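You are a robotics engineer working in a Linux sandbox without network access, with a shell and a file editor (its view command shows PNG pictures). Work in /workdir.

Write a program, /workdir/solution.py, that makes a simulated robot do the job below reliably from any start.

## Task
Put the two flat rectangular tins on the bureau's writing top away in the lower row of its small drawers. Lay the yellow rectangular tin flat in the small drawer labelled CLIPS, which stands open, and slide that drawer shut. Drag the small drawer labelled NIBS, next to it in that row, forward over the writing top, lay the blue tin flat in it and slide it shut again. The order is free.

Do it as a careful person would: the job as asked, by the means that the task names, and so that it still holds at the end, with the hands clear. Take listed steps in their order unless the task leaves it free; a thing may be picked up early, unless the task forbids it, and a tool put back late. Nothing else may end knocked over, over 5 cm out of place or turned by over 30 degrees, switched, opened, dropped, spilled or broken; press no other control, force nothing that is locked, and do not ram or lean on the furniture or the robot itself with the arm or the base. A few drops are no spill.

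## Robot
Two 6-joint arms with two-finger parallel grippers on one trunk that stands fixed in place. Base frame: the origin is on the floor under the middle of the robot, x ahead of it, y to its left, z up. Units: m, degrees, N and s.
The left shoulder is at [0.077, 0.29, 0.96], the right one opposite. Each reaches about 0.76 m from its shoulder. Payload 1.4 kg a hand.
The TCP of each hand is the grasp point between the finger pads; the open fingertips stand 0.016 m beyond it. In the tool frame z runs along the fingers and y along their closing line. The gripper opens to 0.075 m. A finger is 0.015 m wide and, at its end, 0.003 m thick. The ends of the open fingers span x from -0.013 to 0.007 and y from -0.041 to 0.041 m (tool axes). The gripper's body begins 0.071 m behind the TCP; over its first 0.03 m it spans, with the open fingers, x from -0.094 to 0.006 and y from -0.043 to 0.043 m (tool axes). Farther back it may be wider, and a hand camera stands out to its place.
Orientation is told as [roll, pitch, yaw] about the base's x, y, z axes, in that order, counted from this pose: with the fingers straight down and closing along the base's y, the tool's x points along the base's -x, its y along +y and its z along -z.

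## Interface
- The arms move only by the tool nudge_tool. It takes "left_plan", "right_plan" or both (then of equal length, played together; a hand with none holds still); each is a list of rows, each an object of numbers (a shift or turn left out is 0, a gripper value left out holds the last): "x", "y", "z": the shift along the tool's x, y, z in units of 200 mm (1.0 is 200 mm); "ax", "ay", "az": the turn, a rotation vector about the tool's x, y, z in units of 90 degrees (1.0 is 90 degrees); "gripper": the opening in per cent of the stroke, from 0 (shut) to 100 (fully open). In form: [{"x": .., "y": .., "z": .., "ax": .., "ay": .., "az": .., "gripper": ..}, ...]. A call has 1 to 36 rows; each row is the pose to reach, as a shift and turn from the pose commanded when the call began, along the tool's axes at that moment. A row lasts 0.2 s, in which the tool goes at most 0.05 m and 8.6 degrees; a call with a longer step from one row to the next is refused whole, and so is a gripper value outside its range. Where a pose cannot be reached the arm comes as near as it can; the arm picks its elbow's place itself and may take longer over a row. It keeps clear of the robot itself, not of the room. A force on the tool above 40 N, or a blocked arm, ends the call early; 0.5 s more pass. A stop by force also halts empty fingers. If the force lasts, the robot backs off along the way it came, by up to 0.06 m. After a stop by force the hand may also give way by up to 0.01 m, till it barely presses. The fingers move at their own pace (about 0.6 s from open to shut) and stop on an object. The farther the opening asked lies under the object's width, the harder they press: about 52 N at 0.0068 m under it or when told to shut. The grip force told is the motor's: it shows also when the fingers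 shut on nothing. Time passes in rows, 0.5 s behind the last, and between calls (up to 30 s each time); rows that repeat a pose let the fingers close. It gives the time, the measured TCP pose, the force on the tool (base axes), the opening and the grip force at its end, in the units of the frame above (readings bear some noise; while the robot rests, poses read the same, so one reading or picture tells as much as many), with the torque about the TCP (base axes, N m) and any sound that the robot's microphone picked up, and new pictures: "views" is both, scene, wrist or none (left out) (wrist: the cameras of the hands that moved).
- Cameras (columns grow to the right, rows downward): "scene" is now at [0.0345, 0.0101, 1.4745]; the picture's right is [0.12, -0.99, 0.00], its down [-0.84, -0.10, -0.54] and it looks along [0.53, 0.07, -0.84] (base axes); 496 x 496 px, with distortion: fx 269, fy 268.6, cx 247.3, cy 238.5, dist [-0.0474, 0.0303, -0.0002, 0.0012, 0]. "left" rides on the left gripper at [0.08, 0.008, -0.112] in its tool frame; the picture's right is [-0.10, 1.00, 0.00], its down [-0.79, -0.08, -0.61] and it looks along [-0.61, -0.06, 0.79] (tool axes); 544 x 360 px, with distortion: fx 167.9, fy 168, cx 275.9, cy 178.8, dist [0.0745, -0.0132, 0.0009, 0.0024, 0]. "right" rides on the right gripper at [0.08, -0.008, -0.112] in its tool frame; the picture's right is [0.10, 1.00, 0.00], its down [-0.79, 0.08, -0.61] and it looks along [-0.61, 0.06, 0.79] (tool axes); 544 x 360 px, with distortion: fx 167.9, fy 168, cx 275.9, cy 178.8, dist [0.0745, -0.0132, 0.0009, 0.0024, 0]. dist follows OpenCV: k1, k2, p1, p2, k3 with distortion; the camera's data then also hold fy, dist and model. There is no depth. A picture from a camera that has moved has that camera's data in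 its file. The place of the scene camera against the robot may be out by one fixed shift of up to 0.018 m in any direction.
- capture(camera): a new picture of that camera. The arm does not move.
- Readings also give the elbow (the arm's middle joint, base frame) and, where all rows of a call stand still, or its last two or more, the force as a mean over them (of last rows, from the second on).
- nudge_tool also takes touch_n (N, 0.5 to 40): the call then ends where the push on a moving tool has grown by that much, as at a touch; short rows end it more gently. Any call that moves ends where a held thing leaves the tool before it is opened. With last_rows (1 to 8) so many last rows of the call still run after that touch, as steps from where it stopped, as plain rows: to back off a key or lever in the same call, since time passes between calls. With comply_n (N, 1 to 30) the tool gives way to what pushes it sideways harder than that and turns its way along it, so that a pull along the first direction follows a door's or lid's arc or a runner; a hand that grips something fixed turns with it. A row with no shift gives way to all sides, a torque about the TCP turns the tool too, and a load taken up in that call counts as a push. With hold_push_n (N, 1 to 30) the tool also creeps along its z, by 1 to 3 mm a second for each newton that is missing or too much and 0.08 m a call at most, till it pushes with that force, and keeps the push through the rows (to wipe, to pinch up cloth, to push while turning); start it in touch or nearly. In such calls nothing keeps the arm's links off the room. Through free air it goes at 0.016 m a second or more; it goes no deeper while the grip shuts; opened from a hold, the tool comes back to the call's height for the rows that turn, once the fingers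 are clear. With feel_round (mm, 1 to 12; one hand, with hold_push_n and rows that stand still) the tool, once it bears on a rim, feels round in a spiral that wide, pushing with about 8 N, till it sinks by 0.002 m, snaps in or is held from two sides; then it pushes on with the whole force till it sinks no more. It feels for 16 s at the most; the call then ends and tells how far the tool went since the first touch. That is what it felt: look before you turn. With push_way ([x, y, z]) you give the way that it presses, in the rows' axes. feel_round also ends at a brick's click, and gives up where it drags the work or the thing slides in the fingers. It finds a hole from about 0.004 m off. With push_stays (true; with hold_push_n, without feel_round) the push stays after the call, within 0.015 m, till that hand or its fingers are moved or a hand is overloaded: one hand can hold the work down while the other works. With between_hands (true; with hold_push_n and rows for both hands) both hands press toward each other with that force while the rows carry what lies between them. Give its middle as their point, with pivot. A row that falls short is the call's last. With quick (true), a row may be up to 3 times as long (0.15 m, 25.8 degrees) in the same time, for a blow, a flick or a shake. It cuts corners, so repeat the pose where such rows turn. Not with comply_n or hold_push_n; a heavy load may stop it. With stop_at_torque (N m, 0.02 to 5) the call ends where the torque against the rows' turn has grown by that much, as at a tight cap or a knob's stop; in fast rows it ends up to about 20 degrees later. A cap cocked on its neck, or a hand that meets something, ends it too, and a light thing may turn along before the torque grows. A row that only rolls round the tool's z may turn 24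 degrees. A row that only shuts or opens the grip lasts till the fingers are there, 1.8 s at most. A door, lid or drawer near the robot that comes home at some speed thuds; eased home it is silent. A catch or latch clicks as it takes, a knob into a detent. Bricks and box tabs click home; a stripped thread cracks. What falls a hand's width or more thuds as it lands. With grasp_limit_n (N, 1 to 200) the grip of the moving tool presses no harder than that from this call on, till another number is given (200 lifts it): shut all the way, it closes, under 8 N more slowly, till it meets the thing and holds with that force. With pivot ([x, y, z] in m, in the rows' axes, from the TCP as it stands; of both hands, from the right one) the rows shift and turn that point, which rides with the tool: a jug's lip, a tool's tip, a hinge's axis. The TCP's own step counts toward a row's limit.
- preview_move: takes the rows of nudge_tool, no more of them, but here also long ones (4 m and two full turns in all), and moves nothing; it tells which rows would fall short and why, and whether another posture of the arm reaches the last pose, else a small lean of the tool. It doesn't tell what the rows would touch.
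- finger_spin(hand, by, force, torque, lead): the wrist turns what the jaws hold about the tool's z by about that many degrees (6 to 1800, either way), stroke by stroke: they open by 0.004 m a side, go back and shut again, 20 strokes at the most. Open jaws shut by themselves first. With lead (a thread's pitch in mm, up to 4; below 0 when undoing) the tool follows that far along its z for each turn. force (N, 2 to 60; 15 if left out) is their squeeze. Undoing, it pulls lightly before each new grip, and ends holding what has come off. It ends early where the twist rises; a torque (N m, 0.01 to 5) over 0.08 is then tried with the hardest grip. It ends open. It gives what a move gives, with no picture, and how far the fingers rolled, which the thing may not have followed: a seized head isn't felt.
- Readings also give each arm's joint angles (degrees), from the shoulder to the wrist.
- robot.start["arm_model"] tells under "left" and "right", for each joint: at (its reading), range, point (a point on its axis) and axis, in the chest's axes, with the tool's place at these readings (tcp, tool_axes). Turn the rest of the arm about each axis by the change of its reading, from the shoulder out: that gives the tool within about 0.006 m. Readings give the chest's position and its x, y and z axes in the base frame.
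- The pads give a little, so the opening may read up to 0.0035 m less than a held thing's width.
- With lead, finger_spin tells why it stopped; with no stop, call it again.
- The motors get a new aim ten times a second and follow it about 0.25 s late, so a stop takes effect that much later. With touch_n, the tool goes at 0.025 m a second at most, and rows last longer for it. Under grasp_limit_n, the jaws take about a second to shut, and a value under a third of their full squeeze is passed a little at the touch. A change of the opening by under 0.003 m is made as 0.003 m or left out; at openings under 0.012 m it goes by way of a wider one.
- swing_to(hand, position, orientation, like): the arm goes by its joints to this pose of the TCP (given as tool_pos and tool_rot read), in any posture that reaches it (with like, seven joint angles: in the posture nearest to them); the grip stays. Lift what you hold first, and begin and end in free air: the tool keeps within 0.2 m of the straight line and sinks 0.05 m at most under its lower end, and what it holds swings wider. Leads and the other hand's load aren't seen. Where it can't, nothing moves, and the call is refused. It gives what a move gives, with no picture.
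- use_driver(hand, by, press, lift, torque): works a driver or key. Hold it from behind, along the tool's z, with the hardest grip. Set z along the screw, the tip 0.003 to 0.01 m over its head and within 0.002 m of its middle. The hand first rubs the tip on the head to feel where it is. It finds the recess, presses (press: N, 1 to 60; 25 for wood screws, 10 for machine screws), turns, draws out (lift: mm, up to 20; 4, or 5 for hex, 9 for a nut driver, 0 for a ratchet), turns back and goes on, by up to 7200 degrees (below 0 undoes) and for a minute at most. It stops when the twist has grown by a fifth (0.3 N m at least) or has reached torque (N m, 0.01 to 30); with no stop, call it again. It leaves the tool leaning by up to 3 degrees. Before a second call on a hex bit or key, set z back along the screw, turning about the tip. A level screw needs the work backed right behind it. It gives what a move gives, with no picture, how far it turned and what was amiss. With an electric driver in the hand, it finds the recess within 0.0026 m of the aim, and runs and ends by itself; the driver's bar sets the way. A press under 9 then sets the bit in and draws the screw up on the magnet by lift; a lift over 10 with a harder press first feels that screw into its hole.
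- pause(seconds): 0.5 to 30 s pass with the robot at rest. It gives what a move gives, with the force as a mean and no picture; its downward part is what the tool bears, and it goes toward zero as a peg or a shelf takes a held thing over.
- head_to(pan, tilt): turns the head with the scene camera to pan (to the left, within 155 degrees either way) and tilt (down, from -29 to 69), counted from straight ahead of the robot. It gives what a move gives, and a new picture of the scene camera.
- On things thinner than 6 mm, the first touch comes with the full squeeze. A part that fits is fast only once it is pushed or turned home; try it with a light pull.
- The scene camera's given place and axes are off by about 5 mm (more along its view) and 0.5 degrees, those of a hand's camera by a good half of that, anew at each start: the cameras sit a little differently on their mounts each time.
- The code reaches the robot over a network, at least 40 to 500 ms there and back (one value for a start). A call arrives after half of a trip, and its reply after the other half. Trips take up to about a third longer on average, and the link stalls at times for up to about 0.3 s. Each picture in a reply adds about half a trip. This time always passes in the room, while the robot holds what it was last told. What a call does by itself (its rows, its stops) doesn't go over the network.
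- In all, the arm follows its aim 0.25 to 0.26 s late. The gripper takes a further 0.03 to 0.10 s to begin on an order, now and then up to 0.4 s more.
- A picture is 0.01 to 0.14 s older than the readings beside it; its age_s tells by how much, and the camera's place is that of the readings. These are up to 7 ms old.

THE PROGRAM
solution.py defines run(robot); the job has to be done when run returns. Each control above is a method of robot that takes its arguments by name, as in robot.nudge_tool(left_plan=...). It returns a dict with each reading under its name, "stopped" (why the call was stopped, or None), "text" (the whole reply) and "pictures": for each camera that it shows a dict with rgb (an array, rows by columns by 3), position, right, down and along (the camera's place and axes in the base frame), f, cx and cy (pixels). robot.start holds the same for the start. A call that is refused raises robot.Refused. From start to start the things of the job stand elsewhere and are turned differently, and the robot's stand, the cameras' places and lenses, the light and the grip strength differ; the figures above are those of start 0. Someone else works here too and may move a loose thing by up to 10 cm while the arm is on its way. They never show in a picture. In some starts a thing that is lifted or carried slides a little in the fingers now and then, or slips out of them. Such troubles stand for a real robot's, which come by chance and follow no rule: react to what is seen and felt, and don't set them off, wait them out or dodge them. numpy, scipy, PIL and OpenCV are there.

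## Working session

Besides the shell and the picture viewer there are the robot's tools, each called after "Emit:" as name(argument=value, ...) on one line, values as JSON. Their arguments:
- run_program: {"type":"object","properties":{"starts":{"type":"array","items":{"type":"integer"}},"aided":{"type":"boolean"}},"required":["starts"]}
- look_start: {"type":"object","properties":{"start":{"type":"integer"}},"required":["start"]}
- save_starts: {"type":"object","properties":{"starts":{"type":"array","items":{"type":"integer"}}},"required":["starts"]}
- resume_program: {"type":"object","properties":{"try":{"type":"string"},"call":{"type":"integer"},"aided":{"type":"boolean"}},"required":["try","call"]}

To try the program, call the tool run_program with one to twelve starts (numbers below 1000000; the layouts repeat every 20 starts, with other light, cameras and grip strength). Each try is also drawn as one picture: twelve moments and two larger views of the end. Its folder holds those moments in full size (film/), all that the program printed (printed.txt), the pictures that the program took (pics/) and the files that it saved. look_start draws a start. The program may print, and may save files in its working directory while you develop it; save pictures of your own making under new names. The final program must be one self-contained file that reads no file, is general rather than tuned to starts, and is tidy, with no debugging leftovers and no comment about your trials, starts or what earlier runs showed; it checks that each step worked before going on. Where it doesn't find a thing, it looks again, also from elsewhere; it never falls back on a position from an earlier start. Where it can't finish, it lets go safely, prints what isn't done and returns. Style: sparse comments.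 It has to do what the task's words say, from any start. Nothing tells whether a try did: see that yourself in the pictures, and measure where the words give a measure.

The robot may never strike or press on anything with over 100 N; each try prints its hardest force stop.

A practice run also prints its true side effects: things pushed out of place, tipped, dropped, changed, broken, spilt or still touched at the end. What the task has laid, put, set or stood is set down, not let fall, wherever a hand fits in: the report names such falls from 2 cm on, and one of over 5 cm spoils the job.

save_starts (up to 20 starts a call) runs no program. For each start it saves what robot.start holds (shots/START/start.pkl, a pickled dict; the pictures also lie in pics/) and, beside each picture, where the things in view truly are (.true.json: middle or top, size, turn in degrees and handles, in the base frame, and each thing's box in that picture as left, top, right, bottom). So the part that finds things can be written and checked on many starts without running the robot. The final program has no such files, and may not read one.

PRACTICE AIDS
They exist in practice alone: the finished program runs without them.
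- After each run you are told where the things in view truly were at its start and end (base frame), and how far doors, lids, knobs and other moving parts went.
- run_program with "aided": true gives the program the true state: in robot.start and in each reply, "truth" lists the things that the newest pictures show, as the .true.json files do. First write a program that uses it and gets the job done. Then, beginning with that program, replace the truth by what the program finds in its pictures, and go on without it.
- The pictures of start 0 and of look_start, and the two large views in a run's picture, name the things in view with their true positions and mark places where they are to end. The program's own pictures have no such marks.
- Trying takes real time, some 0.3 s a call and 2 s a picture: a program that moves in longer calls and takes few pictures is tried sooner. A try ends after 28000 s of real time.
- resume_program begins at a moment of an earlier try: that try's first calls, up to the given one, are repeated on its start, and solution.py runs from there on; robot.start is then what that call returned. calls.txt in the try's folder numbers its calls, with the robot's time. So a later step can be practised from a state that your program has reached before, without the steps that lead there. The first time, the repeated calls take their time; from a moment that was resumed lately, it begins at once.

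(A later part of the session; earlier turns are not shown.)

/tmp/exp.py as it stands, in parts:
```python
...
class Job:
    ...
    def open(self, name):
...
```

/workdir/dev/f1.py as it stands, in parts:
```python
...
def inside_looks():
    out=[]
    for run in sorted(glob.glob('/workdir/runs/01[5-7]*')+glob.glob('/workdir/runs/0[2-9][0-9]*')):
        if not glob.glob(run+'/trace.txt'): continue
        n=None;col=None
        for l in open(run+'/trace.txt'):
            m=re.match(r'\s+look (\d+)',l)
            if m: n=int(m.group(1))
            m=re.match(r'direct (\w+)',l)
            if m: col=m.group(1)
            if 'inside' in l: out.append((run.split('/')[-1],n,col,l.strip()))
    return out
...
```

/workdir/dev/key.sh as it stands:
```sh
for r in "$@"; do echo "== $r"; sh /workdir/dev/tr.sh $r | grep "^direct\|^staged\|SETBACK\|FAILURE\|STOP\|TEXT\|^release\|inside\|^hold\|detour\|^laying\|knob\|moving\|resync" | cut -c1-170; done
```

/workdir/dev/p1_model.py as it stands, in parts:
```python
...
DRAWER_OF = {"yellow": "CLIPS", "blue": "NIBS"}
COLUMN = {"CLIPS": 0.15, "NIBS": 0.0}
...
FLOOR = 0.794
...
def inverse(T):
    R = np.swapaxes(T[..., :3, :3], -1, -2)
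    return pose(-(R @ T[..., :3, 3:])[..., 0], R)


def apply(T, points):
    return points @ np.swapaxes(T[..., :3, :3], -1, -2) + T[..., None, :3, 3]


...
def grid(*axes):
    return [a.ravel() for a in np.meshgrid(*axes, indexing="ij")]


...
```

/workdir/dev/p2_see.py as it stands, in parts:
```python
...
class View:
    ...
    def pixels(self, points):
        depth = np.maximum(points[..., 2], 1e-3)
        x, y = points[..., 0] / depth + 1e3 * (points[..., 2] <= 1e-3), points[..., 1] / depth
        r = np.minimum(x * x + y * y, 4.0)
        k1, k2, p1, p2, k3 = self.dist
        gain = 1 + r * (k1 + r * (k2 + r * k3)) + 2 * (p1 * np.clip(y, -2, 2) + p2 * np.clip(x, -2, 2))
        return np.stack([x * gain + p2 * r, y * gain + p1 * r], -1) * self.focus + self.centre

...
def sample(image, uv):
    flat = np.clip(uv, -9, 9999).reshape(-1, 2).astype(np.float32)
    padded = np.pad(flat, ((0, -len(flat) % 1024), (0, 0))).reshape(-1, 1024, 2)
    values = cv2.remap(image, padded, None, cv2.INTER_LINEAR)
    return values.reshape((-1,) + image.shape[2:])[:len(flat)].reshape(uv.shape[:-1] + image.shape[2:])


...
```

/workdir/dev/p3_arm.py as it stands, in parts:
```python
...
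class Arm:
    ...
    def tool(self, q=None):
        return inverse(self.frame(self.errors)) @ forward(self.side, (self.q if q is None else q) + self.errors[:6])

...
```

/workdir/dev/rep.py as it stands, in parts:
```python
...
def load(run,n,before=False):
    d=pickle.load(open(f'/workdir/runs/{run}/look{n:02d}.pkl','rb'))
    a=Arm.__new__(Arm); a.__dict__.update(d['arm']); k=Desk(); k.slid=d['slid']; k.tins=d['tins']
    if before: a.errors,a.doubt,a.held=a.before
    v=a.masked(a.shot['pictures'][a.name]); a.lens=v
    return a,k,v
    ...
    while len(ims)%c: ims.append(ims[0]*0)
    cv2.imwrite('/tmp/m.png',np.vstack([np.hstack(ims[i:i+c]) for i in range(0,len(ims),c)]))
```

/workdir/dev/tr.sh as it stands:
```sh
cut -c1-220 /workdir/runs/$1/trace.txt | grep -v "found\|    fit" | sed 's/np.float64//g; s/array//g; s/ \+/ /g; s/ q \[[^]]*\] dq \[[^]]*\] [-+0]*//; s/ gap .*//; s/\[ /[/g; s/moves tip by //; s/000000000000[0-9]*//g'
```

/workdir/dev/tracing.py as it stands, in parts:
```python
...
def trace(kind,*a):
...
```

Emit:
run_program(starts=[1,2,3,5,6,15])

```text
start 1: the program ran to its end; ended at 251 s after 122 calls; force stops 0; side effects: none; picture: runs/020_start1/film.png
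truly, at the start (base frame, m): paper clip tin middle [0.404, -0.317, 0.782], turned 58.0 degrees; pigeon clips top [0.549, -0.498, 0.794], turned -45.0 degrees; clips drawer middle [0.526, -0.475, 0.812], slid to 0.112 (shut 0.0, open 0.112); nibs drawer middle [0.5, -0.66, 0.812], slid to 0.0 (shut 0.0, open 0.112); nib tin middle [0.307, -0.492, 0.782], turned -166.0 degrees; receipts drawer middle [0.5, -0.66, 0.897], slid to 0.0 (shut 0.0, open 0.112); polishing block middle [0.159, -0.642, 0.792], turned -125.0 degrees; cakes tin middle [0.606, -0.6, 1.051], turned -139.0 degrees; bills drawer middle [0.606, -0.554, 0.897], slid to 0.0 (shut 0.0, open 0.112); recipes drawer middle [0.394, -0.766, 0.897], slid to 0.0 (shut 0.0, open 0.112); left cookbook cupboard door middle [0.506, -0.56, 1.287], turned to 0.0 degrees (shut 0.0, open 100.0); sealing wax drawer middle [0.394, -0.766, 0.812], slid to 0.0 (shut 0.0, open 0.112); beeswax tin middle [0.224, -0.761, 0.787], turned -135.0 degrees; top bureau drawer middle [0.33, -0.599, 0.648], slid to 0.0 (shut 0.0, open 0.304); bread tin middle [0.331, -0.874, 1.051], turned -148.0 degrees; mocha cup middle [0.526, -0.657, 1.307], turned 174.0 degrees
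truly, at the end (base frame, m): paper clip tin middle [0.608, -0.562, 0.8], turned 46.0 degrees; clips drawer middle [0.606, -0.554, 0.812], slid to -0.0 (shut 0.0, open 0.112); nibs drawer middle [0.5, -0.66, 0.812], slid to -0.0 (shut 0.0, open 0.112); nib tin middle [0.509, -0.662, 0.8], turned -135.0 degrees; pigeon nibs top [0.522, -0.683, 0.794], turned -45.0 degrees; bills drawer middle [0.606, -0.554, 0.897], slid to 0.0 (shut 0.0, open 0.112); left cookbook cupboard door middle [0.506, -0.56, 1.287], turned to 0.0 degrees (shut 0.0, open 100.0); cakes tin middle [0.606, -0.6, 1.051], turned -139.0 degrees; receipts drawer middle [0.5, -0.66, 0.897], slid to 0.0 (shut 0.0, open 0.112); soups tin middle [0.515, -0.687, 1.051], turned -130.0 degrees
truly, parts that move: clips drawer slides from 0 (shut) to 112 (open) mm: 112 at the start, -0 to 112 on the way, -0 at the end; nibs drawer slides from 0 (shut) to 112 (open) mm: 0 at the start, 0 to 112 on the way, -0 at the end; receipts drawer slides from 0 (shut) to 112 (open) mm: 0 at the start, 0 to 0 on the way, 0 at the end; bills drawer slides from 0 (shut) to 112 (open) mm: 0 at the start, 0 to 0 on the way, 0 at the end; recipes drawer slides from 0 (shut) to 112 (open) mm: 0 at the start, 0 to 0 on the way, 0 at the end; left cookbook cupboard door turns from 0 (shut) to 100 (open) degrees: 0 at the start, 0 to 0 on the way, 0 at the end; sealing wax drawer slides from 0 (shut) to 112 (open) mm: 0 at the start, 0 to 0 on the way, 0 at the end; top bureau drawer slides from 0 (shut) to 304 (open) mm: 0 at the start, 0 to 0 on the way, 0 at the end

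start 2: the program ran to its end; ended at 321 s after 118 calls; force stops 0; side effects: none; picture: runs/020_start2/film.png
truly, at the start (base frame, m): paper clip tin middle [0.532, -0.076, 0.782], turned -108.0 degrees; clips drawer middle [0.708, -0.114, 0.812], slid to 0.112 (shut 0.0, open 0.112); nibs drawer middle [0.82, -0.264, 0.812], slid to 0.0 (shut 0.0, open 0.112); nib tin middle [0.612, -0.243, 0.782], turned -150.0 degrees; polishing block middle [0.55, -0.53, 0.792], turned -80.0 degrees
truly, at the end (base frame, m): paper clip tin middle [0.845, -0.121, 0.8], turned -89.0 degrees; clips drawer middle [0.82, -0.114, 0.812], slid to -0.0 (shut 0.0, open 0.112); nibs drawer middle [0.82, -0.264, 0.812], slid to -0.0 (shut 0.0, open 0.112); label pad middle [0.65, 0.3, 0.807], turned 0.0 degrees; polishing block middle [0.55, -0.53, 0.792], turned -80.0 degrees
truly, parts that move: clips drawer slides from 0 (shut) to 112 (open) mm: 112 at the start, -0 to 112 on the way, -0 at the end; nibs drawer slides from 0 (shut) to 112 (open) mm: 0 at the start, 0 to 109.4 on the way, -0 at the end; receipts drawer slides from 0 (shut) to 112 (open) mm: 0 at the start, 0 to 0 on the way, 0 at the end; recipes drawer slides from 0 (shut) to 112 (open) mm: 0 at the start, 0 to 0 on the way, 0 at the end; bills drawer slides from 0 (shut) to 112 (open) mm: 0 at the start, 0 to 0 on the way, 0 at the end; top bureau drawer slides from 0 (shut) to 304 (open) mm: 0 at the start, 0 to 0 on the way, 0 at the end; sealing wax drawer slides from 0 (shut) to 112 (open) mm: 0 at the start, 0 to 0 on the way, 0 at the end; coins drawer slides from 0 (shut) to 112 (open) mm: 0 at the start, 0 to 0 on the way, 0 at the end

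start 3: the program ran to its end; ended at 317 s after 136 calls; force stops 0; side effects: none; picture: runs/020_start3/film.png
truly, at the start (base frame, m): paper clip tin middle [0.513, 0.133, 0.782], turned -138.0 degrees; pigeon clips top [0.74, 0.086, 0.794], turned 0.0 degrees; clips drawer middle [0.708, 0.086, 0.812], slid to 0.112 (shut 0.0, open 0.112); nibs drawer middle [0.82, -0.064, 0.812], slid to 0.0 (shut 0.0, open 0.112); nib tin middle [0.516, 0.013, 0.782], turned 65.0 degrees; polishing block middle [0.566, -0.315, 0.792], turned -80.0 degrees; label pad middle [0.65, 0.5, 0.807], turned 0.0 degrees
truly, at the end (base frame, m): clips drawer middle [0.82, 0.086, 0.812], slid to -0.0 (shut 0.0, open 0.112); nibs drawer middle [0.82, -0.064, 0.812], slid to -0.0 (shut 0.0, open 0.112); nib tin middle [0.83, -0.078, 0.8], turned 71.0 degrees; polishing block middle [0.566, -0.315, 0.792], turned -80.0 degrees; beeswax tin middle [0.696, -0.33, 0.787], turned -90.0 degrees
truly, parts that move: clips drawer slides from 0 (shut) to 112 (open) mm: 112 at the start, -0 to 112 on the way, -0 at the end; nibs drawer slides from 0 (shut) to 112 (open) mm: 0 at the start, 0 to 112 on the way, -0 at the end; top bureau drawer slides from 0 (shut) to 304 (open) mm: 0 at the start, 0 to 0 on the way, 0 at the end; receipts drawer slides from 0 (shut) to 112 (open) mm: 0 at the start, 0 to 0 on the way, 0 at the end; bills drawer slides from 0 (shut) to 112 (open) mm: 0 at the start, 0 to 0 on the way, 0 at the end; recipes drawer slides from 0 (shut) to 112 (open) mm: 0 at the start, 0 to 0 on the way, 0 at the end; sealing wax drawer slides from 0 (shut) to 112 (open) mm: 0 at the start, 0 to 0 on the way, 0 at the end; left cookbook cupboard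 door turns from 0 (shut) to 100 (open) degrees: 0 at the start, 0 to 0 on the way, 0 at the end

start 5: the program ran to its end; ended at 284 s after 117 calls; force stops 0; side effects: none; picture: runs/020_start5/film.png
truly, at the start (base frame, m): paper clip tin middle [0.491, 0.087, 0.782], turned -141.0 degrees; pigeon clips top [0.69, 0.036, 0.794], turned 0.0 degrees; clips drawer middle [0.658, 0.036, 0.812], slid to 0.112 (shut 0.0, open 0.112); nibs drawer middle [0.77, -0.114, 0.812], slid to 0.0 (shut 0.0, open 0.112); nib tin middle [0.548, -0.047, 0.782], turned -156.0 degrees; polishing block middle [0.516, -0.311, 0.792], turned -80.0 degrees; beeswax tin middle [0.646, -0.38, 0.787], turned -90.0 degrees; top bureau drawer middle [0.607, -0.19, 0.648], slid to 0.0 (shut 0.0, open 0.304); label pad middle [0.6, 0.45, 0.807], turned 0.0 degrees; receipts drawer middle [0.77, -0.114, 0.897], slid to 0.0 (shut 0.0, open 0.112); recipes drawer middle [0.77, -0.264, 0.897], slid to 0.0 (shut 0.0, open 0.112); bills drawer middle [0.77, 0.036, 0.897], slid to 0.0 (shut 0.0, open 0.112); sealing wax drawer middle [0.77, -0.264, 0.812], slid to 0.0 (shut 0.0, open 0.112)
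truly, at the end (base frame, m): clips drawer middle [0.77, 0.036, 0.812], slid to -0.0 (shut 0.0, open 0.112); nibs drawer middle [0.77, -0.114, 0.812], slid to -0.0 (shut 0.0, open 0.112); nib tin middle [0.781, -0.103, 0.8], turned 90.0 degrees; polishing block middle [0.516, -0.311, 0.792], turned -80.0 degrees; label pad middle [0.6, 0.45, 0.807], turned 0.0 degrees; beeswax tin middle [0.646, -0.38, 0.787], turned -90.0 degrees
truly, parts that move: clips drawer slides from 0 (shut) to 112 (open) mm: 112 at the start, -0 to 112 on the way, -0 at the end; nibs drawer slides from 0 (shut) to 112 (open) mm: 0 at the start, 0 to 111.5 on the way, -0 at the end; top bureau drawer slides from 0 (shut) to 304 (open) mm: 0 at the start, 0 to 0 on the way, 0 at the end; receipts drawer slides from 0 (shut) to 112 (open) mm: 0 at the start, 0 to 0 on the way, 0 at the end; recipes drawer slides from 0 (shut) to 112 (open) mm: 0 at the start, 0 to 0 on the way, 0 at the end; bills drawer slides from 0 (shut) to 112 (open) mm: 0 at the start, 0 to 0 on the way, 0 at the end; sealing wax drawer slides from 0 (shut) to 112 (open) mm: 0 at the start, 0 to 0 on the way, 0 at the end; coins drawer slides from 0 (shut) to 112 (open) mm: 0 at the start, 0 to 0 on the way, 0 at the end

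start 6: the program ran to its end; ended at 219 s after 102 calls; force stops 0; side effects: none; picture: runs/020_start6/film.png
truly, at the start (base frame, m): paper clip tin middle [0.412, -0.269, 0.782], turned -153.0 degrees; pigeon clips top [0.514, -0.463, 0.794], turned -45.0 degrees; clips drawer middle [0.491, -0.44, 0.812], slid to 0.112 (shut 0.0, open 0.112); nibs drawer middle [0.464, -0.625, 0.812], slid to 0.0 (shut 0.0, open 0.112); nib tin middle [0.231, -0.447, 0.782], turned -59.0 degrees; receipts drawer middle [0.464, -0.625, 0.897], slid to 0.0 (shut 0.0, open 0.112); bills drawer middle [0.57, -0.519, 0.897], slid to 0.0 (shut 0.0, open 0.112); soups tin middle [0.48, -0.652, 1.051], turned -130.0 degrees; polishing block middle [0.123, -0.607, 0.792], turned -125.0 degrees; recipes drawer middle [0.358, -0.731, 0.897], slid to 0.0 (shut 0.0, open 0.112); cakes tin middle [0.57, -0.565, 1.051], turned -139.0 degrees; sealing wax drawer middle [0.358, -0.731, 0.812], slid to 0.0 (shut 0.0, open 0.112); top bureau drawer middle [0.295, -0.563, 0.648], slid to 0.0 (shut 0.0, open 0.304); beeswax tin middle [0.188, -0.725, 0.787], turned -135.0 degrees; left cookbook cupboard door middle [0.471, -0.525, 1.287], turned to 0.0 degrees (shut 0.0, open 100.0); coins drawer middle [0.252, -0.837, 0.897], slid to 0.0 (shut 0.0, open 0.112)
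truly, at the end (base frame, m): paper clip tin middle [0.578, -0.527, 0.8], turned -136.0 degrees; pigeon clips top [0.593, -0.542, 0.794], turned -45.0 degrees; clips drawer middle [0.57, -0.519, 0.812], slid to -0.0 (shut 0.0, open 0.112); nibs drawer middle [0.464, -0.625, 0.812], slid to -0.0 (shut 0.0, open 0.112); nib tin middle [0.478, -0.624, 0.8], turned -134.0 degrees; bills drawer middle [0.57, -0.519, 0.897], slid to 0.0 (shut 0.0, open 0.112); cakes tin middle [0.57, -0.565, 1.051], turned -139.0 degrees; left cookbook cupboard door middle [0.471, -0.525, 1.287], turned to 0.0 degrees (shut 0.0, open 100.0); receipts drawer middle [0.464, -0.625, 0.897], slid to 0.0 (shut 0.0, open 0.112); soups tin middle [0.48, -0.652, 1.051], turned -130.0 degrees; mocha cup middle [0.563, -0.554, 1.307], turned 174.0 degrees; recipes drawer middle [0.358, -0.731, 0.897], slid to 0.0 (shut 0.0, open 0.112)
truly, parts that move: clips drawer slides from 0 (shut) to 112 (open) mm: 112 at the start, -0 to 112 on the way, -0 at the end; nibs drawer slides from 0 (shut) to 112 (open) mm: 0 at the start, 0 to 112 on the way, -0 at the end; receipts drawer slides from 0 (shut) to 112 (open) mm: 0 at the start, 0 to 0 on the way, 0 at the end; bills drawer slides from 0 (shut) to 112 (open) mm: 0 at the start, 0 to 0 on the way, 0 at the end; recipes drawer slides from 0 (shut) to 112 (open) mm: 0 at the start, 0 to 0 on the way, 0 at the end; sealing wax drawer slides from 0 (shut) to 112 (open) mm: 0 at the start, 0 to 0 on the way, 0 at the end; top bureau drawer slides from 0 (shut) to 304 (open) mm: 0 at the start, 0 to 0 on the way, 0 at the end; left cookbook cupboard door turns from 0 (shut) to 100 (open) degrees: 0 at the start, 0 to 0 on the way, 0 at the end

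start 15: the program ran to its end; ended at 303 s after 126 calls; force stops 0; side effects: none; picture: runs/020_start15/film.png
truly, at the start (base frame, m): paper clip tin middle [0.606, 0.248, 0.782], turned -106.0 degrees; clips drawer middle [0.708, 0.186, 0.812], slid to 0.112 (shut 0.0, open 0.112); nibs drawer middle [0.82, 0.036, 0.812], slid to 0.0 (shut 0.0, open 0.112); nib tin middle [0.545, 0.043, 0.782], turned 94.0 degrees; polishing block middle [0.601, -0.23, 0.792], turned -80.0 degrees
truly, at the end (base frame, m): clips drawer middle [0.82, 0.186, 0.812], slid to -0.0 (shut 0.0, open 0.112); nibs drawer middle [0.82, 0.036, 0.812], slid to -0.0 (shut 0.0, open 0.112); polishing block middle [0.601, -0.23, 0.792], turned -80.0 degrees; beeswax tin middle [0.696, -0.23, 0.787], turned -90.0 degrees
truly, parts that move: clips drawer slides from 0 (shut) to 112 (open) mm: 112 at the start, -0 to 112 on the way, -0 at the end; nibs drawer slides from 0 (shut) to 112 (open) mm: 0 at the start, 0 to 111.8 on the way, -0 at the end; receipts drawer slides from 0 (shut) to 112 (open) mm: 0 at the start, 0 to 0 on the way, 0 at the end; bills drawer slides from 0 (shut) to 112 (open) mm: 0 at the start, 0 to 0 on the way, 0 at the end; top bureau drawer slides from 0 (shut) to 304 (open) mm: 0 at the start, 0 to 0 on the way, 0 at the end; recipes drawer slides from 0 (shut) to 112 (open) mm: 0 at the start, 0 to 0 on the way, 0 at the end; sealing wax drawer slides from 0 (shut) to 112 (open) mm: 0 at the start, 0 to 0 on the way, 0 at the end; left cookbook cupboard door turns from 0 (shut) to 100 (open) degrees: 0 at the start, 0 to 0 on the way, 0 at the end
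```

```bash
cd /workdir; for s in 1 2 3 5 6 15; do cat runs/020_start$s/printed.txt; sh dev/key.sh 020_start$s | grep -v "resync\|^hold" | sed 's/the force on the tool changed by as much.*/touch/; s/; the commanded.*//' | cut -c1-130; done
```

```text
== 020_start1
direct yellow 1.1 right (0, (40.0), (0.013)) False
laying [-37.4 145.8 815.2] 1.1
release [-1.5 -0.6 0.2] [-48.9 145.2 802.3]
 inside True
 STOP stopped in row 11 (right hand): touch
direct blue 1.1 right (0, (40.0), (0.013)) True
staged 5.5 right (0, (5.0), (-0.007)) (([-200., -85.]), -45)
direct blue 1.1 right (0, (40.0), (0.013)) False
 knob 0.0213
 STOP stopped in row 10 (right hand): touch
direct blue 1.1 right (0, (40.0), (0.013)) False
 STOP stopped in row 8 (right hand): the held thing left the tool
SETBACK the tin slipped out of the fingers
direct blue 1.1 right (0, (40.0), (0.013)) False
laying [-37.4 5.4 814.5] 1.1
release [-1.2 -0.2 -0.7] [-48.1 5.3 801.4]
 inside True
 STOP stopped in row 14 (right hand): touch
== 020_start2
direct yellow 12.6 right (0, (30.0), (0.013)) False
SETBACK the tin lies elsewhere now
direct yellow 12.6 right (0, (30.0), (0.013)) False
laying [-27. 141.5 828. ] 11.5
release [0.2 1.3 1.4] [-32.7 142.9 813.8]
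 inside True
 STOP stopped in row 6 (right hand): touch
 TEXT ['heard: thud']
direct blue 3.6 right (1, (40.0), (-0.015)) True
staged 4.9 right (0, (30.0), (-0.007)) (([-200., 90.]), -60)
direct blue 0.8 right (0, (40.0), (0.013)) False
 knob 0.021
 STOP stopped in row 3 (right hand): touch
direct blue 0.8 right (0, (40.0), (0.013)) False
laying [-32.4 3.3 822.7] 2.6
release [-0.3 1.3 -1.9] [-37.9 4.3 801.8]
 inside True
 STOP stopped in row 8 (right hand): touch
 TEXT ['heard: thud']
== 020_start3
direct yellow 19.3 left (0, (10.0), (0.013)) False
 STOP stopped in row 8 (left hand): the held thing left the tool
SETBACK the tin slipped out of the fingers
direct yellow 19.3 left (0, (10.0), (0.013)) False
laying [-42.4 167.1 845.6] 24.4
release [1. -0.7 -12.1] [-44.6 165.5 813.3]
 inside True
 STOP stopped in row 9 (left hand): touch
direct blue 14.2 right (0, (25.0), (0.013)) True
staged 23.7 left (0, (20.0), (-0.007)) (([-230., 115.]), 15)
direct blue 23.7 right (0, (30.0), (0.013)) False
 knob 0.0215
 STOP stopped in row 11 (right hand): touch
direct blue 23.7 right (0, (30.0), (0.013)) False
laying [-43.8 -15.5 840.9] 26.1
release [-0.1 -0.3 0.6] [-49.9 -15.6 827.7]
 inside False
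 inside True
 STOP stopped in row 7 (right hand): touch
== 020_start5
direct yellow 3.4 left (0, (35.0), (0.013)) False
laying [-30.5 158. 822. ] 5.4
release [0.8 -0.9 1.4] [-36.4 157.2 807.8]
 inside True
 STOP stopped in row 7 (left hand): touch
 TEXT ['heard: thud']
direct blue 0.4 right (1, (40.0), (0.005)) True
staged 5.5 left (0, (30.0), (-0.007)) (([-200., 90.]), -75)
direct blue 1.1 right (2, (40.0), (0.013)) False
 knob 0.0214
 STOP stopped in row 9 (right hand): touch
direct blue 1.1 right (2, (40.0), (0.013)) False
laying [-35.5 7.1 813.5] 1.6
release [-0.4 0.9 0.1] [-43.1 8. 802.7]
 inside True
 STOP stopped in row 8 (right hand): touch
== 020_start6
direct yellow 1.1 right (0, (40.0), (0.013)) False
laying [-36.9 148.6 813. ] 1.2
release [-0.5 0.4 0.9] [-44.2 149. 803.1]
 inside True
 STOP stopped in row 9 (right hand): touch
 TEXT ['heard: thud']
direct blue 3.7 right (0, (35.0), (0.013)) True
staged 5.5 right (0, (5.0), (-0.007)) (([-230., -85.]), 75)
direct blue 3.7 right (0, (35.0), (0.013)) False
 knob 0.0213
 STOP stopped in row 10 (right hand): touch
direct blue 3.7 right (0, (35.0), (0.013)) False
laying [-37.4 6.6 816.8] 3.7
release [-0.5 1. 0.8] [-46.4 7.6 805.5]
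 inside True
 STOP stopped in row 13 (right hand): touch
== 020_start15
direct yellow 5.1 left (0, (35.0), (0.013)) False
laying [-31.3 158.2 821.7] 5.0
release [1.3 -0.6 1.9] [-37.5 157.5 807.8]
 inside True
 STOP stopped in row 7 (left hand): touch
direct blue 29.3 left (0, (25.0), (0.013)) True
staged 24.8 left (0, (20.0), (-0.007)) (([-230., 115.]), -15)
direct blue 24.8 left (0, (10.0), (0.013)) False
 knob 0.0213
 STOP stopped in row 7 (left hand): touch
direct blue 24.8 left (0, (10.0), (0.013)) False
laying [-42.6 17. 845.7] 24.8
release [-0.7 0.5 -0.3] [-48.2 16.8 825.5]
 inside True
 STOP stopped in row 7 (left hand): touch
```

```bash
cd /workdir/dev; cat > ins.py <<'E'
from rep import *
import re,glob,sys
def looks(pats):
    for run in sorted(sum((glob.glob('/workdir/runs/'+p+'*') for p in pats),[])):
        if not glob.glob(run+'/trace.txt'): continue
        n=None;col='yellow';last={}
        for l in open(run+'/trace.txt'):
            m=re.match(r'\s+look (\d+)',l)
            if m: n=int(m.group(1))
            m=re.match(r'direct (\w+)',l)
            if m: col=m.group(1)
            if 'inside' in l: last[col]=(run.split('/')[-1],n,col,l.split()[-1])
        yield from last.values()
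ims=[]
for run,n,col,l in looks(sys.argv[1:]):
    a,d,v=load(run,n); C=a.tool()@a.mount; y0=COLUMN[DRAWER_OF[col]]
    xs,ys=np.arange(0.04,-0.12,-0.001),np.arange(0.08,-0.08,-0.001)+y0
    uv=v.pixels(apply(inverse(C),np.c_[(*grid(xs,ys,[FLOOR+.014]),)])); rgb=sample(v.rgb,uv).reshape(len(xs),-1,3)
    o=np.ascontiguousarray(np.clip(rgb*1.6,0,255)[...,::-1].astype(np.uint8)); cv2.putText(o,f'{run[9:]} {n} {l}',(2,12),0,.4,(255,255,255),1); ims.append(o)
while len(ims)%8: ims.append(ims[0]*0)
cv2.imwrite('/tmp/m.png',np.vstack([np.hstack(ims[i:i+8]) for i in range(0,len(ims),8)]))
E
python3 ins.py 020
```

```text
(no output)
```

View /tmp/m.png

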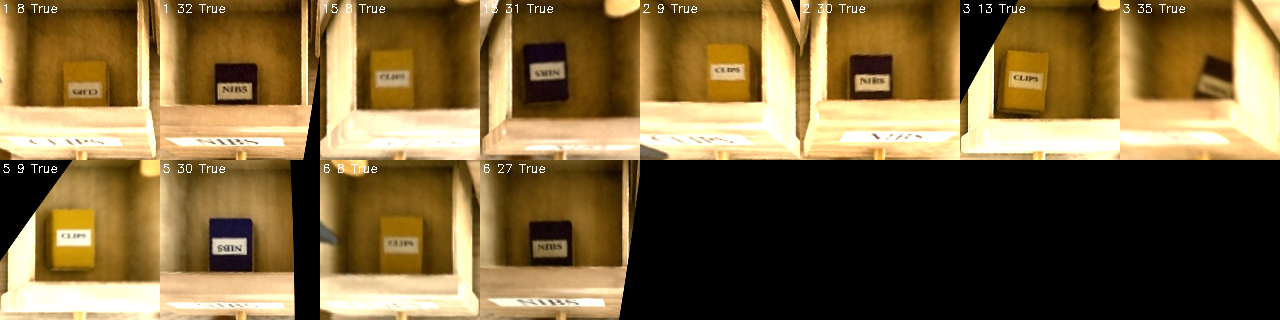

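```bash
cd /workdir; n=$(grep -n "release" runs/020_start3/trace.txt | head -1 | cut -d: -f1); sed -n "$((n-16)),$((n+5))p" runs/020_start3/trace.txt | grep -v "   fit\|found" | cut -c1-220
```

```text
  fix 7/15 moves tip by [-0.7 -0.6 -0.2]
  look 10 at [-241.7  187.5  811.1]
laying [-42.4 167.1 845.6] 24.4
  l t80 at [-56.  165.6 925.2] err [-1.5 -0.2 -1.5] q [ 19.  59.  51.   9. 102.  11.] dq [ 0.1 -0.2  0.5 -0.   0.   0.2] -+-+-+ F [-7.4, 2.9, 0.2] gap 0.0433
  held [ 0.6 -0.3  2.1 -2.3] 0.91 0.92 0.95
  fix 94/95 moves tip by [-3.6 -0.7 -2.4]
  CLIPS 111.6
  NIBS 0.1
  look 11 at [-59.7 164.9 922.8]
  l t83 at [-55.1 166.  925.3] err [-0.5  0.2 -1.4] q [ 19.  61.  48.  11. 102.  11.] dq [-0.1  0.1 -0.1  0.4 -0.4 -0. ] 000000 F [-7.2, 2.6, 0.0] gap 0.0433
  l t86 at [-60.8 172.  882.7] err [-1.  -0.3  0.1] q [ 18.  61.  56.   3. 101.  11.] dq [-0.1 -0.2  0.3  0.1 -0.5 -0.1] -++--0 F [-0.2, 0.2, 1.7] gap 0.0433
  held [ 0.3 -0.3  1.3 -3.5] 0.2 0.94 0.98
  fix 92/99 moves tip by [ 0.3 -0.1  0.8]
  CLIPS 111.7
  look 12 at [-60.5 171.9 883.5]
  l t91 at [-41.4 166.4 833.4] err [  1.   -0.7 -12.1] q [ 18.  81.  23.  23. 100.  12.] dq [-0.1  2.  -1.4 -0.4 -0.4 -0. ] -+-+-+ F [11.6, -4.0, -2.4] gap 0.0433
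release [  1.   -0.7 -12.1] [-44.6 165.5 813.3]
  l t97 at [-55.2 167.1 919.9] err [-0.7  1.3 -6.7] q [ 19.  61.  48.  11. 103.  11.] dq [-0.   0.7 -0.5  0.8  0.2 -0.3] +--++- F [-5.8, 1.6, -3.1] gap 0.0533
  l t103 at [-118.8  158.9  956.4] err [ 1.   0.5 -3.4] q [ 18.  47.  59.  33.  73. -89.] dq [-0.1  0.3  0.1 -0.4 -0.2  0.2] --++-- F [5.4, -3.4, -0.1] gap 0.0751
  fix 109/133 moves tip by [ 1.4  1.5 -0.2]
  CLIPS 111.9
  NIBS -0.2
```

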